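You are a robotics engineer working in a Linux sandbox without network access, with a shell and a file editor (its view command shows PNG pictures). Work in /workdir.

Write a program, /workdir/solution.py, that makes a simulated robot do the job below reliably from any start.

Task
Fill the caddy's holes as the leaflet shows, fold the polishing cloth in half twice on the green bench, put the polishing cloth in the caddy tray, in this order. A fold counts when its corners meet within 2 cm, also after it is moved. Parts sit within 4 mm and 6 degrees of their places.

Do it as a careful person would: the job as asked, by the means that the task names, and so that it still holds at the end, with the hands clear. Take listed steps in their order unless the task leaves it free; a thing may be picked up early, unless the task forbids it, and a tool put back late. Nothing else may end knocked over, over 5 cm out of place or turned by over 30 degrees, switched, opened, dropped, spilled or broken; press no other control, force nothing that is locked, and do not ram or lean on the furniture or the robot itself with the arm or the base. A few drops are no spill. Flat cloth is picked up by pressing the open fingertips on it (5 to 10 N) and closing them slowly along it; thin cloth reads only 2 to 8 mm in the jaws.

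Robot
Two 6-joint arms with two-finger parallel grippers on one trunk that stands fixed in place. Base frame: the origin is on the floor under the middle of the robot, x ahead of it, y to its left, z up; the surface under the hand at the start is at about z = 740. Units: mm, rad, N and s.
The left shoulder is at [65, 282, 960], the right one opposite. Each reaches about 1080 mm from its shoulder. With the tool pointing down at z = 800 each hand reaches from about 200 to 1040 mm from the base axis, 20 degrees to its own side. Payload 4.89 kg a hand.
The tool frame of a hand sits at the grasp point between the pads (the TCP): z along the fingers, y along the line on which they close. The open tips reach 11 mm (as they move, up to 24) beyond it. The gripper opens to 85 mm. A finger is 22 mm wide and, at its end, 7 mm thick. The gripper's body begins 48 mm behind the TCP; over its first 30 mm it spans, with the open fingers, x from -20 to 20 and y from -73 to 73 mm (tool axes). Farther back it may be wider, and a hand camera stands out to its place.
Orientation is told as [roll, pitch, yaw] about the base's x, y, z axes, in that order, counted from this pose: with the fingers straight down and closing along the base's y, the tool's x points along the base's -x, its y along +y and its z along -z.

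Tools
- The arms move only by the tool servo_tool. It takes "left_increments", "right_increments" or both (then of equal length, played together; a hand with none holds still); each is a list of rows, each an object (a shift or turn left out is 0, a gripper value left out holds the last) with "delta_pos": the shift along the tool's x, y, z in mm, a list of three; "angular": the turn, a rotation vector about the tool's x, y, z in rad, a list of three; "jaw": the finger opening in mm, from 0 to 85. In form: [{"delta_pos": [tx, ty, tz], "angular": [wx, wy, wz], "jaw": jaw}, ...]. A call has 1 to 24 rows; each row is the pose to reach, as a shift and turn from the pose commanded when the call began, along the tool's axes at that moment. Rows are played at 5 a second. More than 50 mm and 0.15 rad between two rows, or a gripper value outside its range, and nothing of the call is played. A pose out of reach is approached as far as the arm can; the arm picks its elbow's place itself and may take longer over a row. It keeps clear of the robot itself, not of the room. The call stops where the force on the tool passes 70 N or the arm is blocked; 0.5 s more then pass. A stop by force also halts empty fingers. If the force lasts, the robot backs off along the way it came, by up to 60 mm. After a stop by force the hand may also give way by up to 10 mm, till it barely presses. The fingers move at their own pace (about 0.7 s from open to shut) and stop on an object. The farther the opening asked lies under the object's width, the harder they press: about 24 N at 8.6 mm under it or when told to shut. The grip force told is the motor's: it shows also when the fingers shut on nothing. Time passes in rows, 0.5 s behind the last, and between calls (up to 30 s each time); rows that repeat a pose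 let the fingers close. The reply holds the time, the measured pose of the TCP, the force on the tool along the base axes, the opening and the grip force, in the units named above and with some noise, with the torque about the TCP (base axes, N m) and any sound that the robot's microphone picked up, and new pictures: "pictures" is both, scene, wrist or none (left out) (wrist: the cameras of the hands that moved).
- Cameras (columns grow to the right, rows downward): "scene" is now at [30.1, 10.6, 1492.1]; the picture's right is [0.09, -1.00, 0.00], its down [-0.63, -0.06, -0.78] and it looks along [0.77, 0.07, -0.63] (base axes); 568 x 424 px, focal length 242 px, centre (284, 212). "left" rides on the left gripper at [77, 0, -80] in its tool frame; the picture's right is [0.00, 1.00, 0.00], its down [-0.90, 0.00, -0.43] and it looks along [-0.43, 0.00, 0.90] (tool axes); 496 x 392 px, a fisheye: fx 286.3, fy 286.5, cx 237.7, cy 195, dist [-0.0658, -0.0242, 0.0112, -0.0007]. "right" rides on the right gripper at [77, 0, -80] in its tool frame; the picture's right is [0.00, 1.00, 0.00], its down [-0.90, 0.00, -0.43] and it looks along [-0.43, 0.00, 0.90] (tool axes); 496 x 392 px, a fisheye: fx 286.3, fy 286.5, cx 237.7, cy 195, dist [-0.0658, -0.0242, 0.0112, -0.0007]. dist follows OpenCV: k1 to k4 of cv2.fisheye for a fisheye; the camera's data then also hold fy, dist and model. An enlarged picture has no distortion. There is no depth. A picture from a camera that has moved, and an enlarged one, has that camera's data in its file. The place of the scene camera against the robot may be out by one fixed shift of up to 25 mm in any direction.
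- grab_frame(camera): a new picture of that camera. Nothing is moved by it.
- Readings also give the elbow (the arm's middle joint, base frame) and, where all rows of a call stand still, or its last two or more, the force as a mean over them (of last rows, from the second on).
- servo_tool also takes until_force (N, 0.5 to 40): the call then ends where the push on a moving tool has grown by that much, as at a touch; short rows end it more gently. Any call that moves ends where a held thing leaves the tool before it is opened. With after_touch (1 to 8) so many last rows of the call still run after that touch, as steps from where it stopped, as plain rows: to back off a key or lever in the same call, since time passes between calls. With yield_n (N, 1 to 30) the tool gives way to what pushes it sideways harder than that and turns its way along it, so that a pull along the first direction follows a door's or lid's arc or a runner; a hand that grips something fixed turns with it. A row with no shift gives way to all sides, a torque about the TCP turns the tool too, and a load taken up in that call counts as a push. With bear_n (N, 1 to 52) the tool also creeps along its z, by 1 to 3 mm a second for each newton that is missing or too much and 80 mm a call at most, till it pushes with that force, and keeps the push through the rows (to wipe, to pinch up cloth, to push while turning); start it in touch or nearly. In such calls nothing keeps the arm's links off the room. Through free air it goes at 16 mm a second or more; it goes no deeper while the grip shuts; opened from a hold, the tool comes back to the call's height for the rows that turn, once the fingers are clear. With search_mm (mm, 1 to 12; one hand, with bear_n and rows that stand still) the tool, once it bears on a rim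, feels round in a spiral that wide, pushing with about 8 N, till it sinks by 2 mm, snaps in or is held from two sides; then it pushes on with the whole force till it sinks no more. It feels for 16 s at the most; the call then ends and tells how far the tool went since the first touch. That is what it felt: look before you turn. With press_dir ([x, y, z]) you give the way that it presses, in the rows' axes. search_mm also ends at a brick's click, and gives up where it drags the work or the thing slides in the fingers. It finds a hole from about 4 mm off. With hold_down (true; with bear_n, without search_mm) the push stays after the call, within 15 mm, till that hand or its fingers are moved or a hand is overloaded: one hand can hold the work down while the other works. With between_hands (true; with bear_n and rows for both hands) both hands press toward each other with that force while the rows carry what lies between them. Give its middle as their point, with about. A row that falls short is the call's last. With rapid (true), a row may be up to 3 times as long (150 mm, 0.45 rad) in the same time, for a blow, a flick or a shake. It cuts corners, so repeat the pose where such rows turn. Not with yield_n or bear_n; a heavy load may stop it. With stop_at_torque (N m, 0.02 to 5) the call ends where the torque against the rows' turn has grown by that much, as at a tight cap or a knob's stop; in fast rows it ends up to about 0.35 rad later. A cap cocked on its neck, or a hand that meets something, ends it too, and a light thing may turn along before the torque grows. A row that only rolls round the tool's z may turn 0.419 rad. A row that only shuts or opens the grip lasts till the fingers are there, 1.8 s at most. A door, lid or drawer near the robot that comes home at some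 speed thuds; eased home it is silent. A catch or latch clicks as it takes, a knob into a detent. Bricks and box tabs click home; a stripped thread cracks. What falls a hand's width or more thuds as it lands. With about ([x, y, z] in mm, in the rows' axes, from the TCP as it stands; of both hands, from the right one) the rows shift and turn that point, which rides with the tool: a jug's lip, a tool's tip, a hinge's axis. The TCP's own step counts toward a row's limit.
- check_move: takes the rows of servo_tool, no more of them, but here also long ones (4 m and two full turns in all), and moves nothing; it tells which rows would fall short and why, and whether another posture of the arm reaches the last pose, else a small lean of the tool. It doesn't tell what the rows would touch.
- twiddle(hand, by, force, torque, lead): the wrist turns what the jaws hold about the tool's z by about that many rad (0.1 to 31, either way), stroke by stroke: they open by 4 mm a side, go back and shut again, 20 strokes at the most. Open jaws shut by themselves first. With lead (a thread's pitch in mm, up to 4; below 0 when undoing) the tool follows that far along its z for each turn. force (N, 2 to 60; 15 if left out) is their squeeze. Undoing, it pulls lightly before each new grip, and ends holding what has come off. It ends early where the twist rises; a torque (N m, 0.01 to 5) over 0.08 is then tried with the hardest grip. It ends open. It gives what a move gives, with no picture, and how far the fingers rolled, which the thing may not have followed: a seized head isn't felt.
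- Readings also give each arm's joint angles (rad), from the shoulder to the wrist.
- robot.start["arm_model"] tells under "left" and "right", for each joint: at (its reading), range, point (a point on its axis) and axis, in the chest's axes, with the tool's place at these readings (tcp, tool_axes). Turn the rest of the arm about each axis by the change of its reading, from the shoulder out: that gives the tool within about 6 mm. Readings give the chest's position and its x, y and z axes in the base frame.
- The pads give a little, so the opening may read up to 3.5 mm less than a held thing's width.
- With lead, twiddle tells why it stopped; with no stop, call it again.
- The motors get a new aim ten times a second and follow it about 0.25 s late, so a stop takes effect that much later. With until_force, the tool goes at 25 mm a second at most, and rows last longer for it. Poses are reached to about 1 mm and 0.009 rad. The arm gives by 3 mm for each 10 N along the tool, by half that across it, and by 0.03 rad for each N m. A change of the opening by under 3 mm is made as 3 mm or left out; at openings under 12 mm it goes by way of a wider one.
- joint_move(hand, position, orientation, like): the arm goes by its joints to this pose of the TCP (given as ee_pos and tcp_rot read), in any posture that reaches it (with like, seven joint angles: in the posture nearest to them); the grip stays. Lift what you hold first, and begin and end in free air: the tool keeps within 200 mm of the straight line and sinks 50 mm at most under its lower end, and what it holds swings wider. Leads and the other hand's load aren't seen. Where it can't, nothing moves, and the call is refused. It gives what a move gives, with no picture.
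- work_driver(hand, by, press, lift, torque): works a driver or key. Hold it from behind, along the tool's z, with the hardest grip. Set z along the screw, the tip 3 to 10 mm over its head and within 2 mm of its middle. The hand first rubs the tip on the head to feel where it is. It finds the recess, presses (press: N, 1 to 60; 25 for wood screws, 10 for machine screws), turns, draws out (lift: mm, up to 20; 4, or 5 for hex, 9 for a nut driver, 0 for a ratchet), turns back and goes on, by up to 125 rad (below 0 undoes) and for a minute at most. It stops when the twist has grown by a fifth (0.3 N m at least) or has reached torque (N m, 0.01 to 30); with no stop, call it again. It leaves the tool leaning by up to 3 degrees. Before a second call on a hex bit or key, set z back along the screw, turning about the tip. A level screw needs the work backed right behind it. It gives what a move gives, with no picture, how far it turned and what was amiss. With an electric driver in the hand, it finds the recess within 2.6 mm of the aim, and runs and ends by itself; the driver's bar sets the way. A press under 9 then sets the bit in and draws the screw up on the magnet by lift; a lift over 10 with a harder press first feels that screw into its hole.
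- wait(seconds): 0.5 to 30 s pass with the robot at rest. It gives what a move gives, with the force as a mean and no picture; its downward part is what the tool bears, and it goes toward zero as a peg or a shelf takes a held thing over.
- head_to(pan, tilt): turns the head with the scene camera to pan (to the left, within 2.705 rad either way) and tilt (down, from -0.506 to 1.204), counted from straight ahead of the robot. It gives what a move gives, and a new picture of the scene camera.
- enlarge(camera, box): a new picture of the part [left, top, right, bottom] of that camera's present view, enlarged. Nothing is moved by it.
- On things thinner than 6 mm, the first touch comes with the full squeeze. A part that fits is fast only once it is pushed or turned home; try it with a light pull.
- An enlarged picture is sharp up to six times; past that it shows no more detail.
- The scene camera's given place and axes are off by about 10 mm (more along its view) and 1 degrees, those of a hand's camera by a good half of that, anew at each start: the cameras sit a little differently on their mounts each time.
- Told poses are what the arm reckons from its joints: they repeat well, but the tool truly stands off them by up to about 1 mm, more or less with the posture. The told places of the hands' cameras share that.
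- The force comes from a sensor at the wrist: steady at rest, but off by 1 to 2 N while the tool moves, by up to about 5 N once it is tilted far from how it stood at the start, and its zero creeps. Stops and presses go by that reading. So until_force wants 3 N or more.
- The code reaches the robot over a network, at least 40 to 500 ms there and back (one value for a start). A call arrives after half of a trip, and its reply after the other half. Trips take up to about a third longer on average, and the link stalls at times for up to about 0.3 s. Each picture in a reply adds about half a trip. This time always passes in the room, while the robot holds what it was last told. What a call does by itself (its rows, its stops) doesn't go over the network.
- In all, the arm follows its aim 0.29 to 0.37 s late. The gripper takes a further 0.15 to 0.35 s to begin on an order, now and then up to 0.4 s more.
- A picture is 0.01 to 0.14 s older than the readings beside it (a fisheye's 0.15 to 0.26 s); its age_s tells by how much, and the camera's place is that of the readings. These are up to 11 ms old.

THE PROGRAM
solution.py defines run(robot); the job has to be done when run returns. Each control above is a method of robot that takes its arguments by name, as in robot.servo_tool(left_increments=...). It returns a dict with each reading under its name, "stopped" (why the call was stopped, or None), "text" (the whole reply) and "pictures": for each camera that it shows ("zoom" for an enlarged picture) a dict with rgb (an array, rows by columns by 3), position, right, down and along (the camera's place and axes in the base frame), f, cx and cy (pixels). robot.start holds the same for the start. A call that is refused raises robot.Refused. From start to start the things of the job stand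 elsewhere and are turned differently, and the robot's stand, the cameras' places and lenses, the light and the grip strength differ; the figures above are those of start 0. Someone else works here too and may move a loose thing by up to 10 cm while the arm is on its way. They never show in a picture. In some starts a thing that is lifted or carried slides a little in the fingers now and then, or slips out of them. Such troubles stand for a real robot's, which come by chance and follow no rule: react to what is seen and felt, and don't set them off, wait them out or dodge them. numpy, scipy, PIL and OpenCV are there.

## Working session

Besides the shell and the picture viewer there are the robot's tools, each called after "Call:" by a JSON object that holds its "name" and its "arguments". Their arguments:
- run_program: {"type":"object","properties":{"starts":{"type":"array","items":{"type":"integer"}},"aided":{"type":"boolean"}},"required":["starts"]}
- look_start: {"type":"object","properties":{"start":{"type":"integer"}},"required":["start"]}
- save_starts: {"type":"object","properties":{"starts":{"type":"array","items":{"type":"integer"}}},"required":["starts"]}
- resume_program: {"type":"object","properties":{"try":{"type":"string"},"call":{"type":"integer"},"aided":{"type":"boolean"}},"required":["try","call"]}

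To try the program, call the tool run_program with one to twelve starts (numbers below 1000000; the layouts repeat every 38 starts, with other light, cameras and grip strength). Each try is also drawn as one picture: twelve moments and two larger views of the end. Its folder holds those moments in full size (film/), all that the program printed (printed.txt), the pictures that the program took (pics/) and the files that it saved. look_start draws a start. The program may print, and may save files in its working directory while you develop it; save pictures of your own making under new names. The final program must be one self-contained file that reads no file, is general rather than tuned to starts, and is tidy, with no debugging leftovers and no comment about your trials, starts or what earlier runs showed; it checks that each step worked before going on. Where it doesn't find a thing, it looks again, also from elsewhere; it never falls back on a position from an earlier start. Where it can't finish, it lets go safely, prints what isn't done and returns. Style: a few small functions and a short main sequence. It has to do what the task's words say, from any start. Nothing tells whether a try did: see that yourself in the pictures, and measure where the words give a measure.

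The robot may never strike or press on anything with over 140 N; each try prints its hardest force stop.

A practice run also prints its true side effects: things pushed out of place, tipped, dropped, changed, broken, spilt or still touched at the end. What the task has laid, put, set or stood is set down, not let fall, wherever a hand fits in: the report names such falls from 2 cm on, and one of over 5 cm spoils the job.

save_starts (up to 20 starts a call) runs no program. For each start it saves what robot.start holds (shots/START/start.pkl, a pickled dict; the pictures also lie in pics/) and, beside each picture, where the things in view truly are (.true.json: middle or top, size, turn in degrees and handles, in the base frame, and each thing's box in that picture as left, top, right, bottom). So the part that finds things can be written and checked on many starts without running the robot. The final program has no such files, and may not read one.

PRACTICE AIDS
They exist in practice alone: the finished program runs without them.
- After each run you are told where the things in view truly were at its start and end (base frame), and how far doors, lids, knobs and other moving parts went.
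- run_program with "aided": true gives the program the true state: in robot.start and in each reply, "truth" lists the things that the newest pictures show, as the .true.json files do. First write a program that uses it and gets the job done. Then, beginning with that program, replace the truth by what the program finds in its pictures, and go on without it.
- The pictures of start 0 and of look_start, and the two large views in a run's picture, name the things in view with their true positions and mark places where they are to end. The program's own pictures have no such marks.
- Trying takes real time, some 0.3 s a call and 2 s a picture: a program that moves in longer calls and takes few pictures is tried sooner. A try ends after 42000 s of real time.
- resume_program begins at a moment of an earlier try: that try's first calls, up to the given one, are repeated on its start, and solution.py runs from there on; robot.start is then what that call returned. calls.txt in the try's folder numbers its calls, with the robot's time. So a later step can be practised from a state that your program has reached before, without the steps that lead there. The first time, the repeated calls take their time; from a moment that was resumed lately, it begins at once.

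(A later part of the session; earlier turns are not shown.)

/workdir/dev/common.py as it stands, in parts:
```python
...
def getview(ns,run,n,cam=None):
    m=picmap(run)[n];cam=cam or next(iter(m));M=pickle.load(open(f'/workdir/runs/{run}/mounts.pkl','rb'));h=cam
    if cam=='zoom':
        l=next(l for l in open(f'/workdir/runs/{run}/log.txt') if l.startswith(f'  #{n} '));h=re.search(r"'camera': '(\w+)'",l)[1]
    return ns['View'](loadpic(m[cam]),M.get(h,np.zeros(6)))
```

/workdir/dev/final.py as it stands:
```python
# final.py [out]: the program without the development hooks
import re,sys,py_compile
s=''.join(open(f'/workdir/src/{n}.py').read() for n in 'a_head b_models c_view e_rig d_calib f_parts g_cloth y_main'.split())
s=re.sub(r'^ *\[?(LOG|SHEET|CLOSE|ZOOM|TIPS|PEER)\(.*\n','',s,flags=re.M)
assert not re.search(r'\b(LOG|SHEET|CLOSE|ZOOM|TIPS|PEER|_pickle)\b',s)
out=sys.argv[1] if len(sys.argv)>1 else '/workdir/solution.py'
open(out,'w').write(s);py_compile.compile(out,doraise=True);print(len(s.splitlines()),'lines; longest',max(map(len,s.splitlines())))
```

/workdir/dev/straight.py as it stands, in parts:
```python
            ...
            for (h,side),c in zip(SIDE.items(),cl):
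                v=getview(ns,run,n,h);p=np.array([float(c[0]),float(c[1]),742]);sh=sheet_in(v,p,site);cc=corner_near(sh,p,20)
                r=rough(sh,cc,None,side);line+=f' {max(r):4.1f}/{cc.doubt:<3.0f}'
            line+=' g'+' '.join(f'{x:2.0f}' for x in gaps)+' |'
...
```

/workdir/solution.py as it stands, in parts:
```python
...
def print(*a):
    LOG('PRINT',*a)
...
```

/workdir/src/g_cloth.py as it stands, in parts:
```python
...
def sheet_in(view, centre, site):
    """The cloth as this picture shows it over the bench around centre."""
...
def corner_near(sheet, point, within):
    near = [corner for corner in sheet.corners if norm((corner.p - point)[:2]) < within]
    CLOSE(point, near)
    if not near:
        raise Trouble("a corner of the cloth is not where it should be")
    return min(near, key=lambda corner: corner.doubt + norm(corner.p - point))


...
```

```bash
cd /workdir; cat src/e_rig.py src/d_calib.py
```

```text
# ---------------------------------------------------------------- the arms

def arm_plane(hand, pose):
    """The heading of the plane in which the arm lies, how far the arm is stretched (at most 817)
    and the way from the wrist to the joint before it."""
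    wrist = pose.at((0, 0, -242)) - (60, 420 * SIDE[hand], 960)
    azimuth = heading(wrist) + SIDE[hand] * np.arcsin(134 / max(norm(wrist[:2]), 134))
    lateral = turn(azimuth)[:, 1]
    link = -100 * unit(np.cross(pose.R[:, 2], lateral))
    return azimuth, norm(wrist + link + 134 * SIDE[hand] * lateral), link


def angles(hand, pose):
    """Roll, pitch and yaw of a hand; the yaw is the one that the wrist gets to without winding up."""
    roll, pitch, yaw = Rotation.from_matrix(pose.R @ tool(UP).R.T).as_euler("xyz")
    azimuth = arm_plane(hand, pose)[0]
    return np.array([roll, pitch, azimuth + wrap(yaw - azimuth)])


def orientation(roll_pitch_yaw):
    return Rotation.from_euler("xyz", roll_pitch_yaw).as_matrix() @ tool(UP).R


def twist(hand, pose):
    """How far the wrist is turned from its middle."""
    return abs(wrap(heading(-pose.R[:, 0]) - arm_plane(hand, pose)[0]))


def cramped(hand, pose):
    """Whether the wrist is so near to its shoulder that the arm would meet the trunk."""
    return norm(pose.at((0, 0, -242))[:2] - (60, 420 * SIDE[hand])) < 295


def reaches(hand, pose):
    return arm_plane(hand, pose)[1] < 803 and twist(hand, pose) < 2.7 and not cramped(hand, pose)


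def leaned(hand, pose):
    """The pose, leant about the fingertips as little as the arm's reach requires."""
    axis = turn(arm_plane(hand, pose)[0])[:, 1] * (1 if cramped(hand, pose) else -1)
    for lean in np.arange(0, 0.9, 0.03):
        leant = spun(pose, lean, axis, TIP).shifted(11 * np.sin(lean) * UP)
        if arm_plane(hand, leant)[1] < 803 and not cramped(hand, leant):
            break
    return leant


def tips(jaw):
    """How far the fingertips reach beyond the TCP."""
    return 24 - 13 * (jaw / 85) ** 3


TIP = tips(0) * UP


def body(hand, pose, jaw):
    """A hand with its camera and wrist, taken as a few balls: (centres, radii)."""
    end = tips(jaw)
    balls = np.array([(0, 0, -242, 56), (0, 0, -242, 54), (0, 0, -170, 45), (0, 0, -115, 42), (0, 0, -72, 24),
                      (86, 0, -98, 34)]
                     + [(x, side * y, z, r) for side in (-1, 1) for x, y, z, r in (
                         (-6, jaw / 2 + 4, end - 5, 5), (6, jaw / 2 + 4, end - 5, 5),
                         (0, jaw / 2 + 9, end - 25, 12), (0, jaw / 2 + 16, end - 50, 18), (0, 48, -66, 22))])
    centres = pose.at(balls[:, :3])
    centres[0] += arm_plane(hand, pose)[2]
    return centres, balls[:, 3]


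def clearance(hand, pose, jaw, points):
    """The least gap between a hand and the points."""
    centres, radii = body(hand, pose, jaw)
    return (norm(centres[:, None] - points, axis=2).min(1) - radii).min()


def apart(poses, jaw):
    """The least gap between the two hands or, as seen from above, between a wrist and the other arm."""
    (a, radii), (b, _) = (body(hand, poses[hand], jaw) for hand in HANDS)
    arms = np.r_[np.linspace(a[1], (65, 282, 0), 16) - b[1], np.linspace(b[1], (65, -282, 0), 16) - a[1]]
    return min((norm(a[:, None] - b, axis=2) - radii - radii[:, None]).min(), norm(arms[:, :2], axis=1).min() - 110)


def steps(routes, step):
    """The hands' poses at short, common steps along their routes."""
    stops = np.array([[np.r_[pose.p, angles(hand, pose)] for pose in route]
                      for hand, route in routes.items()]).swapaxes(0, 1)
    path = []
    for a, b in zip(stops, stops[1:]):
        count = max(norm((b - a)[:, :3], axis=1).max() / step, np.abs(b - a)[:, 3:].sum(1).max() / 0.14)
        path += list(np.linspace(a, b, int(count) + 2)[1:])
    return [{hand: Pose(q[:3], orientation(q[3:])) for hand, q in zip(routes, stop)} for stop in path]


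def row(base, pose, jaw):
    change = relative(base, pose)
    return {"delta_pos": change.p.tolist(), "angular": Rotation.from_matrix(change.R).as_rotvec().tolist(),
            **({} if jaw is None else {"jaw": float(jaw)})}


class Rig:
    """The robot, with its latest readings."""

    def __init__(self, robot):
        self.robot, self.now = robot, dict(robot.start)
        self.mounts = {hand: np.zeros(6) for hand in HANDS}
        self.grips = {}

    def call(self, control, **arguments):
        try:
            reply = getattr(self.robot, control)(**arguments)
        except self.robot.Refused as refusal:
            raise Trouble(f"the robot refused: {refusal}") from refusal
        self.now.update(reply)
        return reply

    def pose(self, hand):
        return Pose(np.array(self.now[hand + "_ee_pos"], float), orientation(self.now[hand + "_tcp_rot"]))

    def poses(self):
        return {hand: self.pose(hand) for hand in HANDS}

    def width(self, hand):
        return self.now[hand + "_grip_width"]

    def wrench(self, hand):
        return np.array([self.now[hand + "_wrist_force"], self.now[hand + "_moment"]]) * [[1], [1000]]

    def holds(self, hand):
        """Whether the jaws press on a thing or are kept ajar by cloth."""
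        return self.width(hand) > 0.2 and (self.width(hand) < 9 or self.now[hand + "_gripper_force"] > 5)

    def rows(self, rows, **options):
        return self.call("servo_tool", **{hand + "_increments": rows[hand] for hand in rows}, **options)

    def jaws(self, hands, openings, **options):
        self.rows({hand: [{"jaw": float(w)} for w in openings] for hand in hands}, **options)

    def can_move(self, routes):
        rows = {hand + "_increments": [row(self.pose(hand), pose, None) for pose in routes[hand]] for hand in routes}
        return "fall short" not in self.call("check_move", **rows)["text"]

    def move(self, routes, step=45, jaw=None, **options):
        """Takes the hands in step through their lists of poses. Tells whether a touch ended the move."""
        loaded = [hand for hand in routes if jaw is None and self.holds(hand)]
        bases = self.poses()
        path = steps({hand: [bases[hand], *route] for hand, route in routes.items()}, step)
        while path:
            leg = path[:24]
            rows = {hand: [row(bases[hand], stop[hand], jaw) for stop in leg] for hand in routes}
            stopped = self.rows(rows, **options)["stopped"]
            if not stopped:
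                bases, path = leg[-1], path[24:]
            elif "left the tool" in stopped and all(map(self.holds, loaded)):  # loose cloth has slid off a finger
                bases = self.poses()
                done = np.argmin([sum(norm(stop[hand].p - bases[hand].p) for hand in routes) for stop in leg])
                rest = path[done + 1:] or path[-1:]
                path = steps({hand: [bases[hand]] + [stop[hand] for stop in rest] for hand in routes}, step)
            elif "until_force" in options:
                return True
            else:
                raise Trouble(stopped)
        return False

    def rise(self, hands, by, step=30):
        self.move({hand: [self.pose(hand).shifted(by * UP)] for hand in hands}, step)

    def views(self, hands):
        """Pictures from these hands' cameras, taken once they are at rest."""
        pictures = self.rows({hand: [{}] for hand in hands}, pictures="wrist")["pictures"]
        return [View(pictures[hand], self.mounts[hand]) for hand in hands]

    def view(self, hand):
        return self.views([hand])[0]


def parked(hand):
    return tool((540, 520 * SIDE[hand], 1120))


def approach(rig, poses, jaw=85):
    """Brings open hands down to these poses from above; a hand that has none gets out of the way."""
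    routes = {hand: [parked(hand)] * 2 for hand in HANDS}
    for hand, pose in poses.items():
        here = rig.pose(hand).p
        above = pose.shifted(0.25 * (here - pose.p))
        routes[hand] = [Pose(xyz(above.p, max(above.p[2], BENCH + 190)), pose.R), pose]
    rig.move(routes, jaw=jaw)


# ---------------------------------------------------------------- the hand cameras' mounts

def landmarks(view):
    """Small marks on and near the bench: their places, lines of sight and descriptors."""
    centre, cells, cell = view.cast(view.eye + 600 * view.axes[2] - 350 * UP, BENCH), 410, 0.8
    clear = np.zeros(view.rgb.shape[:2], np.uint8)  # of the lens's rim and of the fingers
    clear[8:235, 40:-50] = clear[235:360, 175:325] = 1
    gray = cv2.cvtColor(view.plan(centre, cells, cell), cv2.COLOR_RGB2GRAY)
    sift = cv2.SIFT_create(nfeatures=1500, contrastThreshold=0.008, enable_precise_upscale=True)
    found = {k.pt: k.size for k in sift.detect(gray, view.plan(centre, cells, cell, clear))}
    marks, looks = sift.compute(gray, [cv2.KeyPoint(*at, size, 0) for at, size in found.items() if size < 14])
    places = np.array([centre + xyz((np.array(k.pt[::-1]) - cells) * cell) for k in marks])
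    return places, unit((places - view.eye) @ view.axes.T), looks


def same_marks(a, b):
    """The lines of sight of those landmarks that two pictures share."""
    unlike = (a[2] ** 2).sum(1)[:, None] + (b[2] ** 2).sum(1) - 2 * a[2] @ b[2].T
    unlike[norm(a[0][:, None] - b[0], axis=2) > 40] = 1e9
    partner = unlike.argmin(1)
    first, second = np.partition(unlike, 1, axis=1)[:, :2].T
    sure = (first < 0.55 * second) & (first < 250 ** 2)
    sure &= unlike.argmin(0)[partner] == np.arange(len(partner))
    return zip(a[1][sure], b[1][partner[sure]])


def fit_mounts(shots):
    """The mounts that make the shots (hand, picture) agree, and how many marks then do."""
    marks = [landmarks(View(picture)) for _, picture in shots]
    pairs = [(i, j, *rays) for i, j in itertools.combinations(range(len(shots)), 2)
             for rays in same_marks(marks[i], marks[j])]
    i, j, rays_i, rays_j = map(np.array, zip(*pairs))

    def gaps(mounts):
        """How far the two sights of each mark pass each other, and their parallax at the bench."""
        views = [View(picture, mounts.reshape(2, 6)[HANDS.index(hand)]) for hand, picture in shots]
        eyes, axes = np.array([v.eye for v in views]), np.array([v.axes for v in views])
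        a, b = np.einsum("ni,nij->nj", rays_i, axes[i]), np.einsum("ni,nij->nj", rays_j, axes[j])
        gap = (eyes[i] + a * (BENCH - eyes[i, 2:]) / a[:, 2:]
               - eyes[j] - b * (BENCH - eyes[j, 2:]) / b[:, 2:])
        across = unit(np.cross(a, eyes[j] - eyes[i]) * (1, 1, 0))
        return (gap * across).sum(1), np.cross(gap, across)[:, 2]

    usual, mounts = np.tile([5, 5, 5, 0.01, 0.01, 0.01], 2), np.zeros(12)
    for scale, flat in ((4, 0), (1.5, 0), (0.6, 1)):
        def misfit(m):
            return np.r_[(np.array(gaps(m)).T * (1, flat)).ravel(), 0.3 * m / usual]
        mounts = least_squares(misfit, mounts, loss="cauchy", f_scale=scale, x_scale=usual).x
    return dict(zip(HANDS, mounts.reshape(2, 6))), int((np.abs(gaps(mounts)[0]) < 1).sum())


def calibrate(rig):
    """Finds how the hand cameras really sit, from views of the bench out of several poses."""
    for aside in (0, 50):
        shots = []
        for x, y, z, yaw, pitch in ((720, 230, 1130, 0, 0), (740, 260, 960, 1.4, 0), (780, 230, 940, 0, 0.35),
                                    (740, 200, 960, -1.4, 0), (640, 230, 930, 0, -0.35)):
            rig.move({hand: [tool((x - aside, side * (y + aside), z), side * yaw, pitch)]
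                      for hand, side in SIDE.items()}, jaw=85)
            shots += [(hand, view.picture) for hand, view in zip(HANDS, rig.views(HANDS))]
        rig.mounts, agreeing = fit_mounts(shots)
        if agreeing > 300:
            return
    raise Trouble("the hand cameras' pictures do not agree")
```

```bash
cd /workdir; cat src/f_parts.py
```

```text
# ---------------------------------------------------------------- surveying the bench

MAP, MAP_CELLS, MAP_CELL = np.array([800.0, 0.0, BENCH]), 140, 5.0
MAP_POINTS = MAP + np.dstack([*np.mgrid[-MAP_CELLS:MAP_CELLS + 1, -MAP_CELLS:MAP_CELLS + 1],
                              np.zeros((2 * MAP_CELLS + 1,) * 2)]) * MAP_CELL
LOOKOUTS = ((720, 220, 1200), (800, 150, 1060), (760, 430, 1100), (600, 160, 1080))
FOUND = 0.62  # the least fit of a thing that is really there

Scene = namedtuple("Scene", "places bare cloth")


def colours(plan, least=0.32):
    """Masks of the bare bench and of yellow. The bench's own colour is the reference for both."""
    red, green, blue = np.moveaxis(np.log(cv2.GaussianBlur(plan, None, 0.7) + np.float32(8)), 2, 0)
    lit = plan.max(2) > 45
    greenness, yellowness = green - red, green - blue
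    bench = lit & (greenness > np.percentile(greenness[lit], 92) - 0.12)
    greenness, yellowness = (c - np.median(c[bench]) for c in (greenness, yellowness))
    return lit & (greenness > -0.17) & (np.abs(yellowness) < 0.2), lit & (yellowness > least) & (greenness < -0.2)


def tidy(mask, size):
    """The mask without gaps and specks under this size."""
    kernel = np.ones((size, size), np.uint8)
    closed = cv2.morphologyEx(mask.astype(np.uint8), cv2.MORPH_CLOSE, kernel)
    return cv2.morphologyEx(closed, cv2.MORPH_OPEN, kernel)


def largest(mask):
    """The largest connected part of a mask."""
    count, labels, stats, _ = cv2.connectedComponentsWithStats(mask)
    if count < 2:
        raise Trouble("there is nothing to be seen")
    return labels == 1 + stats[1:, cv2.CC_STAT_AREA].argmax()


def without(view, things):
    """The view with these things, each given by its points, painted out."""
    mask = np.zeros(view.rgb.shape[:2], np.uint8)
    for points in things:
        cv2.fillConvexPoly(mask, cv2.convexHull(view.pixels(points).astype(np.int32)), 1)
    return view.showing(cv2.inpaint(view.rgb, cv2.dilate(mask, None, iterations=3), 3, cv2.INPAINT_TELEA))


def bared(view):
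    """The view with the cloth painted over in the bench's colour."""
    bare, yellow = colours(view.rgb, 0.65)
    rgb = view.rgb.copy()
    rgb[cv2.dilate(tidy(yellow, 3), None) > 0] = np.median(view.rgb[bare], 0)
    return view.showing(rgb)


def hole(part, caddy):
    return Pose(caddy.at((part.hole, RACK, FLOOR)), caddy.R)


def waist(part, pose):
    return pose.at(part.grip / 2 * UP)


def fallen_stances(part, tilt=90, floor=0.0):
    """The ways in which a part may lie with this tilt in degrees, with its middle over the origin."""
    middle = max(points[:, 2].max() for points, _ in part.shape) / 2 * UP
    turns = [turn(np.radians(tilt), axis) for axis in [(0, 1, 0), (1, 0, 0)][:2 if part.period else 1]]
    return [Pose(xyz(-R @ middle, floor - foot(part.shape, Pose(BENCH * UP, R))), R) for R in turns]


def find(views, thing, last):
    """A thing's pose on the bench, or None. It is first sought where it was last seen."""
    def attempts():
        if last is not None and foot(thing.shape, last) < 2:
            yield best_fit(refine(view, thing, last, (3, 1.5)) for view in views)
        yield best_fit(search(view, thing, view.eye + (150, 0, 0), 260) for view in views)
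        if thing is not CADDY:
            yield best_fit(search(view, thing, view.eye + (150, 0, 0), 260, fallen_stances(thing))
                           for view in views)

    fit, pose = next((attempt for attempt in attempts() if attempt[0] > FOUND), (0, None))
    if pose and fit < 0.92 and thing.period == np.pi:  # a block looks much alike on each of its faces
        middle = pose.at(thing.shape[0][0].mean(0))
        pose = best_fit(search(view, thing, middle, 0, [STANDING, *fallen_stances(thing)]) for view in views)[1]
    return pose


def locate(views, part, caddy, last):
    """A part's pose in its hole or on the bench, or None. If it was felt to go in, a poorer sight will do."""
    place = hole(part, caddy)
    showing = [(np.maximum(points, (-np.inf, -np.inf, RIM - FLOOR)), colour) for points, colour in part.shape]
    fit, pose = best_fit(match(view, showing, place, 12, 1.5, ground) for view in views for ground in (WOOD, GREEN))
    fit *= norm(pose.p - place.p) < 7
    if fit > 0.45 and last is not None and norm(last.p - place.p) < 15:
        return place
    pose = find(views, part, last)
    if fit > 0.58 and (pose is None or norm(pose.p - place.p) < 15):
        return place
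    return pose if pose and (np.abs(caddy.local(waist(part, pose)))[:2] > (110, 150)).any() else None


def fit_fallen(views, part, centre, rests, distance=0):
    """The best fit of a part that rests near centre at one of these tilts and heights: (fit, pose).
    Only several views together tell its tilt; they are taken from about this far aside."""
    views = sorted(views, key=lambda view: abs(norm((view.eye - centre)[:2] + (100, 0)) - distance))[:3]
    poses = [search(view, part, centre, 130, fallen_stances(part, *rest))[1] for view in views for rest in rests]
    return best_fit((np.mean([match(view, part.shape, pose, 4, 1.5)[0] for view in views]), pose) for pose in poses)


def find_fallen(views, part, scene):
    """The pose of a part that has fallen onto the caddy or the cloth, or None."""
    others = [scene.places[other.name].at(skin(other)) for other in PARTS if other.name in scene.places]
    views, heap = [without(view, others) for view in views], MAP_POINTS[largest(scene.cloth)].mean(0)
    tilts = (0, 20, 40, 65, 90, 120, 150, 180)[:5 if part.period else 8]
    fits = [fit_fallen(views, part, scene.places[CADDY.name].p, [(0, RIM), (90, RIM), *((t, FLOOR) for t in tilts)])]
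    if part.name == "beeswax jar":  # its lid is as yellow as the cloth
        fits.append(fit_fallen(views, part, heap, [(tilt, 3) for tilt in tilts[:5]], 400))
    else:
        fits.append(fit_fallen(map(bared, views), part, heap, [(tilt, 0) for tilt in tilts[:5]]))
    LOG('FALLEN',*[f for f,p in fits])
    fit, pose = best_fit(fits)
    return pose if fit > 0.43 else None


def survey(rig, known, wanted):
    """Looks over the bench, from further places if need be, till the caddy and the wanted parts are found."""
    places, seen = {}, []
    for x, y, z in LOOKOUTS:
        rig.move({hand: [tool((x, side * y, z))] for hand, side in SIDE.items()}, jaw=85)
        seen += (views := rig.views(HANDS))
        if not (caddy := places.get(CADDY.name) or find(views, CADDY, known.get(CADDY.name))):
            continue
        places[CADDY.name] = caddy
        bare, yellow = np.any([colours(view.plan(MAP, MAP_CELLS, MAP_CELL)) for view in seen], 0)
        scene = Scene(places, tidy(bare, 3), tidy(yellow & ~bare, 3))
        for part in PARTS:
            if pose := places.get(part.name) or locate(views, part, caddy, known.get(part.name)):
                places[part.name] = pose
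        for part in wanted if (x, y, z) == LOOKOUTS[-1] else ():
            if pose := places.get(part.name) or find_fallen(seen, part, scene):
                places[part.name] = pose
        if all(part.name in places for part in wanted):
            known.update(places)
            return scene
    raise Trouble("not found: " + ", ".join(t.name for t in (CADDY, *wanted) if t.name not in places))


def on_cloth(scene, part):
    away = norm((MAP_POINTS - waist(part, scene.places[part.name]))[..., :2], axis=2)
    return largest(scene.cloth)[(away > 30) & (away < 45)].mean() > 0.2


def is_seated(scene, part):
    return norm(scene.places[part.name].p - hole(part, scene.places[CADDY.name]).p) < 1


# ---------------------------------------------------------------- planning a part's move

Grasp = namedtuple("Grasp", "pose width cost")  # the pose is the hand's, in the part's frame
Plan = namedtuple("Plan", "cost hand grasp source target")
COSTLY = 60  # about the cost of a plan in which the hand would just touch something


def skin(thing):
    """Points all over a thing."""
    if thing is CADDY:
        return np.array([(x, y, RIM) for x in range(-110, 111, 10) for y in range(-150, 151, 10)
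                         if abs(x) > 100 or not -145 < y < 65])
    rims = [np.split(points, 2) if np.ptp(points[:, 2]) else (points, np.roll(points, 1, 0))
            for points, _ in thing.shape]
    return np.vstack([np.linspace(a, b, 4)[:, ::len(a) // 12 or 1].reshape(-1, 3) for a, b in rims])


def obstacles(scene, but=None):
    """Points on the cloth, the caddy and the parts."""
    heap = MAP_POINTS[::3, ::3][scene.cloth[::3, ::3] > 0] + 30 * UP
    if but is not None:
        heap = heap[norm(heap - scene.places[but.name].p, axis=1) > 60]
    return np.vstack([heap] + [scene.places[thing.name].at(skin(thing)) for thing in (CADDY, *PARTS)
                               if thing is not but and thing.name in scene.places])


def grasps(part, pose):
    """Ways to hold a part: leaning helps the reach, and lets a fallen part be stood up."""
    sides = [(0, part.width)] + ([(np.pi / 2, 36)] if part.period else [])
    leans = (0, 4, 10, 20, 30, 40) if upright(pose) else (20, 35, 45, 60, 75, 90, 120, 140)
    for (yaw, width), lean in itertools.product(sides, np.union1d(leans, np.negative(leans))):
        for back in (0,) if upright(pose) else (0, 8, 17):
            hand = tool((0, 0, part.grip * (1 if upright(pose) else 0.75)), yaw, np.radians(lean))
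            yield Grasp(Pose(hand.at((0, 0, -back)), hand.R), width, abs(lean) / 4 + back / 2)


def best_stance(hand, part, pose, grasp, jaws, points):
    """Of a part's like-looking poses, the one at which this grasp suits the arm best: (cost, pose)."""
    options, floor = [(np.inf, pose)], BENCH + foot(part.shape, pose)
    for angle in np.arange(0, 2 * np.pi, part.period or (np.pi / 12 if upright(pose) else np.pi)):
        stance = Pose(pose.p, pose.R @ turn(angle))
        held = joined(stance, grasp.pose)
        if held.R[2, 2] < -0.45 and abs(held.R[2, 1]) < 0.1 and reaches(hand, held.shifted(70 * UP)):
            centres, radii = body(hand, held, max(jaws))
            gap = min(*(clearance(hand, held, jaw, points) for jaw in jaws), 4 * (min(centres[:, 2] - radii) - floor))
            options.append((2 * twist(hand, held) ** 2 + max(14 - gap, 0) + 20 * max(1 - gap, 0), stance))
    return min(options, key=lambda option: option[0])


def relay_spot(scene, part):
    """A bare place that both hands reach, where a part can be stood and taken up afresh."""
    own = norm(MAP_POINTS - scene.places[part.name].p, axis=2) < 45
    room = cv2.distanceTransform(scene.bare | own, cv2.DIST_L2, 5) * MAP_CELL
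    far = np.hypot(MAP_POINTS[..., 0] - 60, np.abs(MAP_POINTS[..., 1]) + 420)
    merit = np.minimum(room, 85) - 0.5 * np.maximum(far - 870, 0) - 0.02 * np.abs(far - 800)
    return MAP_POINTS[np.unravel_index(merit.argmax(), merit.shape)]


def plan_move(scene, part, target, into_hole):
    """The cheapest way for either hand to take the part to the target."""
    points, source, plans = obstacles(scene, part), scene.places[part.name], []
    for hand, grasp in itertools.product(HANDS, grasps(part, source)):
        if into_hole and (grasp.width != part.width or grasp.cost > 5):
            continue
        take, start = best_stance(hand, part, source, grasp, (min(grasp.width + 24, 85), grasp.width), points)
        put, end = best_stance(hand, part, target, grasp, [grasp.width + 10], points) if take < np.inf else (0, None)
        plans.append(Plan(take + put + grasp.cost, hand, grasp, start, end))
    return min(plans, key=lambda plan: plan.cost, default=Plan(np.inf, *[None] * 4))


def plan_relay(scene, part):
    """The best way to stand the part on a bare place or, if it has fallen awkwardly, to lay it there."""
    stances = [STANDING] + ([] if upright(scene.places[part.name]) else fallen_stances(part))
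    plans = [plan_move(scene, part, target, False) for target in placings(part, relay_spot(scene, part), stances, 45)]
    plan = min(plans, key=lambda plan: plan.cost + (0 if plan.target and upright(plan.target) else 60))
    if plan.cost == np.inf:
        raise Trouble(f"the {part.name} is out of reach")
    return plan


# ---------------------------------------------------------------- moving a part

def highest(hand, pose, z):
    """The pose raised towards z, as far as the arm reaches."""
    while pose.p[2] < z and reaches(hand, pose.shifted(5 * UP)):
        pose = pose.shifted(5 * UP)
    return pose


def sight(rig, hand, part, pose):
    """The part's pose from close by."""
    view = rig.view(hand)
    fit, pose = best_fit(refine(each, part, pose, (3, 1)) for each in (view, bared(view)))
    if fit < 0.45:
        raise Miss(f"the {part.name} is not where it was")
    return pose


def pick(rig, part, plan):
    """Closes the hand on the part and gives the part's pose in the hand's frame."""
    hand, grasp = plan.hand, plan.grasp
    approach(rig, {hand: highest(hand, joined(plan.source, grasp.pose), BENCH + 155)})
    pose = sight(rig, hand, part, plan.source)
    rig.move({hand: [joined(pose, grasp.pose).shifted(65 * UP)]}, jaw=min(grasp.width + 24, 85))
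    pose = sight(rig, hand, part, pose)
    held = joined(pose, grasp.pose)
    if rig.move({hand: [held.shifted(60 * UP), held]}, 10, until_force=6):
        raise Miss(f"the hand met something on its way down to the {part.name}")
    view = rig.view(hand)
    if view.eye[2] > pose.at(skin(part))[:, 2].max() + 25:
        fit, closer = refine(view, part, pose, (1.5, 0.6))
        LOG('closer',fit,closer.p-pose.p)
        pose = closer if fit > 0.45 else pose
        rig.move({hand: [joined(pose, grasp.pose)]})
    rig.jaws([hand], [grasp.width + 8, grasp.width + 3, grasp.width - 2, grasp.width - 12])
    if abs(rig.width(hand) + 1 - grasp.width) > 4:
        raise Miss(f"the {part.name} is not in the jaws")
    inside = relative(rig.pose(hand), pose)
    squared = turn(-heading((inside.R @ grasp.pose.R)[:, 0])) if part.period else np.eye(3)
    return Pose(inside.p * (1, 0, 1), squared @ inside.R)  # the jaws centre it and square it up


def holding(target, inside):
    """The hand's pose that puts a held part at the target."""
    R = target.R @ inside.R.T
    return Pose(target.p - R @ inside.p, R)


def carry(rig, scene, part, plan, inside, goal):
    """Takes the held part over to the goal, no higher than what is in the way requires."""
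    hand, points = plan.hand, obstacles(scene, part)
    start, end = rig.pose(hand), holding(goal, inside)
    way = np.linspace(start.p, end.p, 30)
    near = norm(points[:, None, :2] - way[:, :2], axis=2).min(1)
    top = max(points[near < 60, 2].max(initial=BENCH), points[near < 115, 2].max(initial=BENCH) - 60)
    z = max(top + part.grip + 16, end.p[2])
    over = [highest(hand, pose, z) for pose in (start, end)]
    rig.move({hand: [over[0]]}, 20)
    rig.move({hand: [over[1], end]}, 35)
    if abs(rig.width(hand) + 1 - plan.grasp.width) > 4:
        raise Trouble(f"the {part.name} has slipped from the jaws")


def let_go(rig, hand, width):
    rig.jaws([hand], [width + 3, min(width + 12, 85)])
    rig.move({hand: [highest(hand, rig.pose(hand), BENCH + 165)]}, 25)


def lower(rig, hand, part, seat):
    """Lowers the held part gently towards its seat. If it then rests on the rim, gives the side on which it does.
    Only the block is rubbed about to find its hole: a round part would tip in the jaws."""
    rig.move({hand: [seat.shifted(z * UP) for z in (31, 30)]}, 10)
    rig.move({hand: [seat.shifted(29 * UP)] * 6})
    free = rig.wrench(hand)
    rig.move({hand: [seat.shifted(-4 * UP)]}, 2, until_force=4)
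    LOG('depth',rig.pose(hand).p-seat.p)
    rubbing = {"search_mm": 4} if part.period and rig.pose(hand).p[2] > seat.p[2] + 19 else {}
    rig.rows({hand: [{}] * 14}, bear_n=6, press_dir=(-UP @ seat.R).tolist(), **rubbing)
    LOG('searched',rig.pose(hand).p-seat.p)
    if rig.pose(hand).p[2] < seat.p[2] + 12:  # it may have slid in the jaws
        return None
    force, moment = rig.wrench(hand) - free
    return unit(xyz(np.cross(UP, moment) + (BENCH + RIM - rig.pose(hand).p[2]) * force))


def insert(rig, scene, part, plan, inside):
    """Lines the held part up with its hole and feels it in. Tells whether it stands on the hole's floor."""
    hand, caddy = plan.hand, scene.places[CADDY.name]
    fit, closer = refine(rig.view(hand), CADDY, caddy, (1.2, 0.7))
    LOG('caddy fit',fit,closer.p,np.degrees(heading(closer.R[:,0])))
    if fit < 0.22:
        return False
    seat = holding(joined(closer, relative(caddy, plan.target)), inside)
    for _ in range(3 if part.period else 8):
        if (side := lower(rig, hand, part, seat)) is None:
            return True
        seat = seat.shifted(-1.5 * side)
        rig.rise([hand], seat.p[2] + 36 - rig.pose(hand).p[2], 10)
    return False


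def plan_nudge(scene, part):
    """A hand, and the ends of the stroke by which its closed fingers move a part away from what it lies against.
    They push it from the side or, if it hardly shows over the caddy's rim, roll it under their tips."""
    points, pose, options = obstacles(scene, part), scene.places[part.name], []
    middle, outside = waist(part, pose), pose.at(skin(part))
    away, top = heading((50 / norm(middle - points, axis=1)) ** 6 @ (middle - points)), outside[:, 2].max()
    for hand, skew, yaw in itertools.product(HANDS, (0, -0.6, 0.6), (0, np.pi)):
        way = turn(away + skew)[:, 0]
        rear = ((outside - middle) @ way).min()
        stops, z = ((-6, 24), top) if top < BENCH + RIM + 7 else ((rear - 30, rear + 25), BENCH + RIM + 10)
        stroke = [leaned(hand, tool(xyz(middle + x * way, z) + TIP, away + skew + yaw)) for x in stops]
        options.append((sum(max(8 - clearance(hand, stop, 0, points), 0) + twist(hand, stop) + 6 * abs(skew)
                            + 50 * (1 + stop.R[2, 2]) + 100 * (not reaches(hand, stop)) for stop in stroke),
                        hand, stroke))
    return min(options, key=lambda option: option[0])[1:]


def nudge(rig, hand, stroke):
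    start, end = stroke
    LOG('NUDGE',hand,start.p,end.p,start.R[2,2])
    approach(rig, {hand: highest(hand, start, start.p[2] + 65)}, 0)
    rig.move({hand: [start.shifted(-6 * UP)]}, 3, until_force=3)
    rig.rise([hand], -1)
    rig.move({hand: [end.shifted((rig.pose(hand).p - start.p) * UP)]}, 2.5, until_force=3)
    rig.move({hand: [highest(hand, rig.pose(hand), BENCH + 165)]}, 15)


def plan_next(scene, part):
    """A plan, and whether it leads right into the hole. If no hand can do that in one go, or the part is askew,
    it is stood on the bench in between."""
    plan = plan_move(scene, part, hole(part, scene.places[CADDY.name]), True)
    if plan.cost < COSTLY and upright(plan.source) and foot(part.shape, plan.source) < 2 and not on_cloth(scene, part):
        return plan, True
    return plan_relay(scene, part), False


def move_part(rig, scene, part, plan, direct):
    """Carries a plan out. A part that does not go into its hole is put back. Gives its new pose."""
    LOG('plan',part.name,direct,plan.cost,plan.hand,plan.grasp.cost,plan.source.p,plan.target.p)
    inside, hand, target = pick(rig, part, plan), plan.hand, plan.target
    carry(rig, scene, part, plan, inside, target.shifted((36 if direct else 14) * UP))
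    if direct and not insert(rig, scene, part, plan, inside):
        direct, target = False, plan.source
        carry(rig, scene, part, plan, inside, target.shifted(14 * UP))
    if not direct:
        rig.move({hand: [holding(target.shifted(-10 * UP), inside)]}, 2, until_force=4)
    let_go(rig, hand, plan.grasp.width)
    return target


def withdraw(rig):
    """Sets down whatever the hands hold and lifts them clear."""
    for hand in HANDS:
        if rig.holds(hand):
            here = rig.pose(hand)
            rig.move({hand: [Pose(xyz(here.p, BENCH + 20), here.R)]}, 4, until_force=4)
        let_go(rig, hand, min(rig.width(hand) + 3, 82))


def fill_caddy(rig, known):
    misses = []
    for rounds in range(8 * len(PARTS)):
        scene = survey(rig, known, PARTS)
        if not (part := next((part for part in PARTS if not is_seated(scene, part)), None)):
            return
        place = waist(part, scene.places[part.name])
        try:
            plan, direct = plan_next(scene, part)
            hemmed_in = plan.cost > COSTLY and rounds % 4  # now and then it is tried all the same
            LOG('NEXT',part.name,plan.cost,place,np.degrees(np.arccos(min(1,scene.places[part.name].R[2,2]))))
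            if hemmed_in or sum(norm(place - miss) < 15 for miss in misses) > 1:
                misses.clear()
                nudge(rig, *plan_nudge(scene, part))
            else:
                known[part.name] = move_part(rig, scene, part, plan, direct)
        except Trouble as trouble:
            print(f"Trying again: {trouble}")
            if isinstance(trouble, Miss):
                misses.append(place)
            withdraw(rig)
    raise Trouble(f"the {part.name} is not in its hole")
```

```bash
cd /workdir/dev; python3 - <<'E'
s=open('straight.py').read()
s=s.replace("v=getview(ns,run,n,h);p=np.array([float(c[0]),float(c[1]),742]);sh=sheet_in(v,p,site);cc=corner_near(sh,p,20)\n","""try:
                    v=getview(ns,run,n,h);p=np.array([float(c[0]),float(c[1]),742]);sh=sheet_in(v,p,site);cc=corner_near(sh,p,30)
                except Exception as e:
                    line+='   ?/?   ';continue
""")
open('straight.py','w').write(s)
E
timeout 500 python3 straight.py 105 114 116 2>&1 | tail -50
```

```text
105/137    ?/?      ?/?    g 4  9 |   ?/?      ?/?    g14 | 16
105/138    ?/?      ?/?    g 4 10 |   ?/?      ?/?    g12 | 15
105/139    ?/?      ?/?    g10  6 |   ?/?      ?/?    g11 | 15
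105/139    ?/?      ?/?    g 8  9 |   ?/?      ?/?    g14 | 17
105/140    ?/?      ?/?    g 3 10 |   ?/?      ?/?    g13 | 22
105/141    ?/?      ?/?    g20 20 |   ?/?      ?/?    g26 | 23
105/142    ?/?      ?/?    g 5  4 |   ?/?      ?/?    g 6 | 13
105/143    ?/?      ?/?    g 8  2 |   ?/?      ?/?    g 9 | 15
105/144    ?/?      ?/?    g 8  6 |   ?/?      ?/?    g10 | 14
105/145    ?/?      ?/?    g13 11 |   ?/?      ?/?    g12 | 18
105/146    ?/?      ?/?    g15  3 |   ?/?      ?/?    g 8 | 61
105/146    ?/?      ?/?    g11  5 |   ?/?      ?/?    g18 | 13
105/147    ?/?      ?/?    g 9  7 |   ?/?      ?/?    g 9 | 8
105/148    ?/?      ?/?    g 6  3 |   ?/?      ?/?    g12 | 9
114/149   7.1/2    3.4/0   g 6  1 |  0.6/3    1.9/20  g11 | 6
114/150   7.8/0    5.9/0   g 6 10 |  2.4/16   1.5/1   g11 | 18
116/151   6.1/0    7.1/1   g 5  7 |  1.9/17   0.7/0   g10 | 11
116/152   7.1/4    3.7/0   g 9  2 |  1.3/14   1.4/15  g 8 | 7
116/153   4.3/39   3.9/8   g 3  6 |  3.2/30   3.9/0   g10 | 10
116/154   4.2/34   3.1/5   g 3  6 |  4.9/18   3.1/7   g14 | 11
116/155   3.2/7    5.3/23  g10  5 |  4.1/55   2.3/4   g16 | 12
116/156   1.8/0    2.9/0   g 1  2 |  2.5/38   0.4/4   g 7 | 7
116/158   6.1/1    1.6/0   g 5  3 |  2.0/14   1.8/20  g13 | 8
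116/159   3.3/0    3.3/1   g 4  1 |  2.4/16   1.8/3   g 7 | 9
116/160   3.9/12   1.8/0   g 2 12 |  3.4/37   0.8/5   g13 | 14
116/160   2.3/23   2.8/9   g13  8 |  2.4/2    0.5/1   g24 | 21
116/161   3.4/68   4.6/0   g 2  3 |  1.4/4    0.8/5   g 7 | 14
```

```bash
cd /workdir; python3 dev/final.py; cp solution.py old/final_2.py; python3 -m pyflakes solution.py 2>&1 | head; grep -n "print(" solution.py; cat dev/gaps.py dev/rep.py
```

```text
1616 lines; longest 120
python3.13: No module named pyflakes
937:            print(f"Trying again: {trouble}")
1587:            print(f"Trying again: {trouble}")
1612:        print(f"Not done: {undone} ({trouble})")
# gaps.py: corner gaps from pasted lists
import sys,ast,numpy as np
for l in sys.stdin:
    n,c=l.split(None,1);C=np.array(ast.literal_eval(c),float);d=C[:,None]-C
    print(n,'3D %.1f  2D %.1f'%(np.linalg.norm(d,axis=2).max(),np.linalg.norm(d[...,:2],axis=2).max()),' neighbours 3D',[round(float(np.linalg.norm(d[i,(i+1)%4]))) for i in range(4)])
# rep.py < lines "start cx cy yaw  x y (shellac) x y (oil) x y (jar) x y yaw (block)": seat errors
import sys,numpy as np
for l in sys.stdin:
    n,cx,cy,a,*r=map(float,l.split());t=np.radians(a);R=np.array([[np.cos(t),-np.sin(t)],[np.sin(t),np.cos(t)]])
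    P=(np.reshape(r[:8],(4,2))-(cx,cy))@R
    print(int(n),np.linalg.norm(P-[(-79,108.5),(-31,108.5),(24,108.5),(83,108.5)],axis=1).round(1),(r[8]-a+90)%180-90)
```

```bash
cd /workdir; cat > dev/names.py <<'E'
# names.py: undefined and unused global names of solution.py
import dis,builtins,types,ast,re
src=open('/workdir/solution.py').read();ns={};code=compile(src,'s','exec');exec(code,ns)
used=set()
def walk(c):
    for i in dis.get_instructions(c):
        if i.opname in('LOAD_GLOBAL','LOAD_NAME'):
            used.add(i.argval)
            if i.argval not in ns and not hasattr(builtins,i.argval): print('undefined',i.argval,c.co_name)
    for k in c.co_consts:
        if isinstance(k,types.CodeType): walk(k)
walk(code)
print('unused',[n for n in ns if n not in used and not n.startswith('__')])
defs=[n.name for n in ast.parse(src).body if isinstance(n,(ast.FunctionDef,ast.ClassDef))]
print('twice',{d for d in defs if defs.count(d)>1})
E
python3 dev/names.py
```

```text
unused ['run']
twice set()
```

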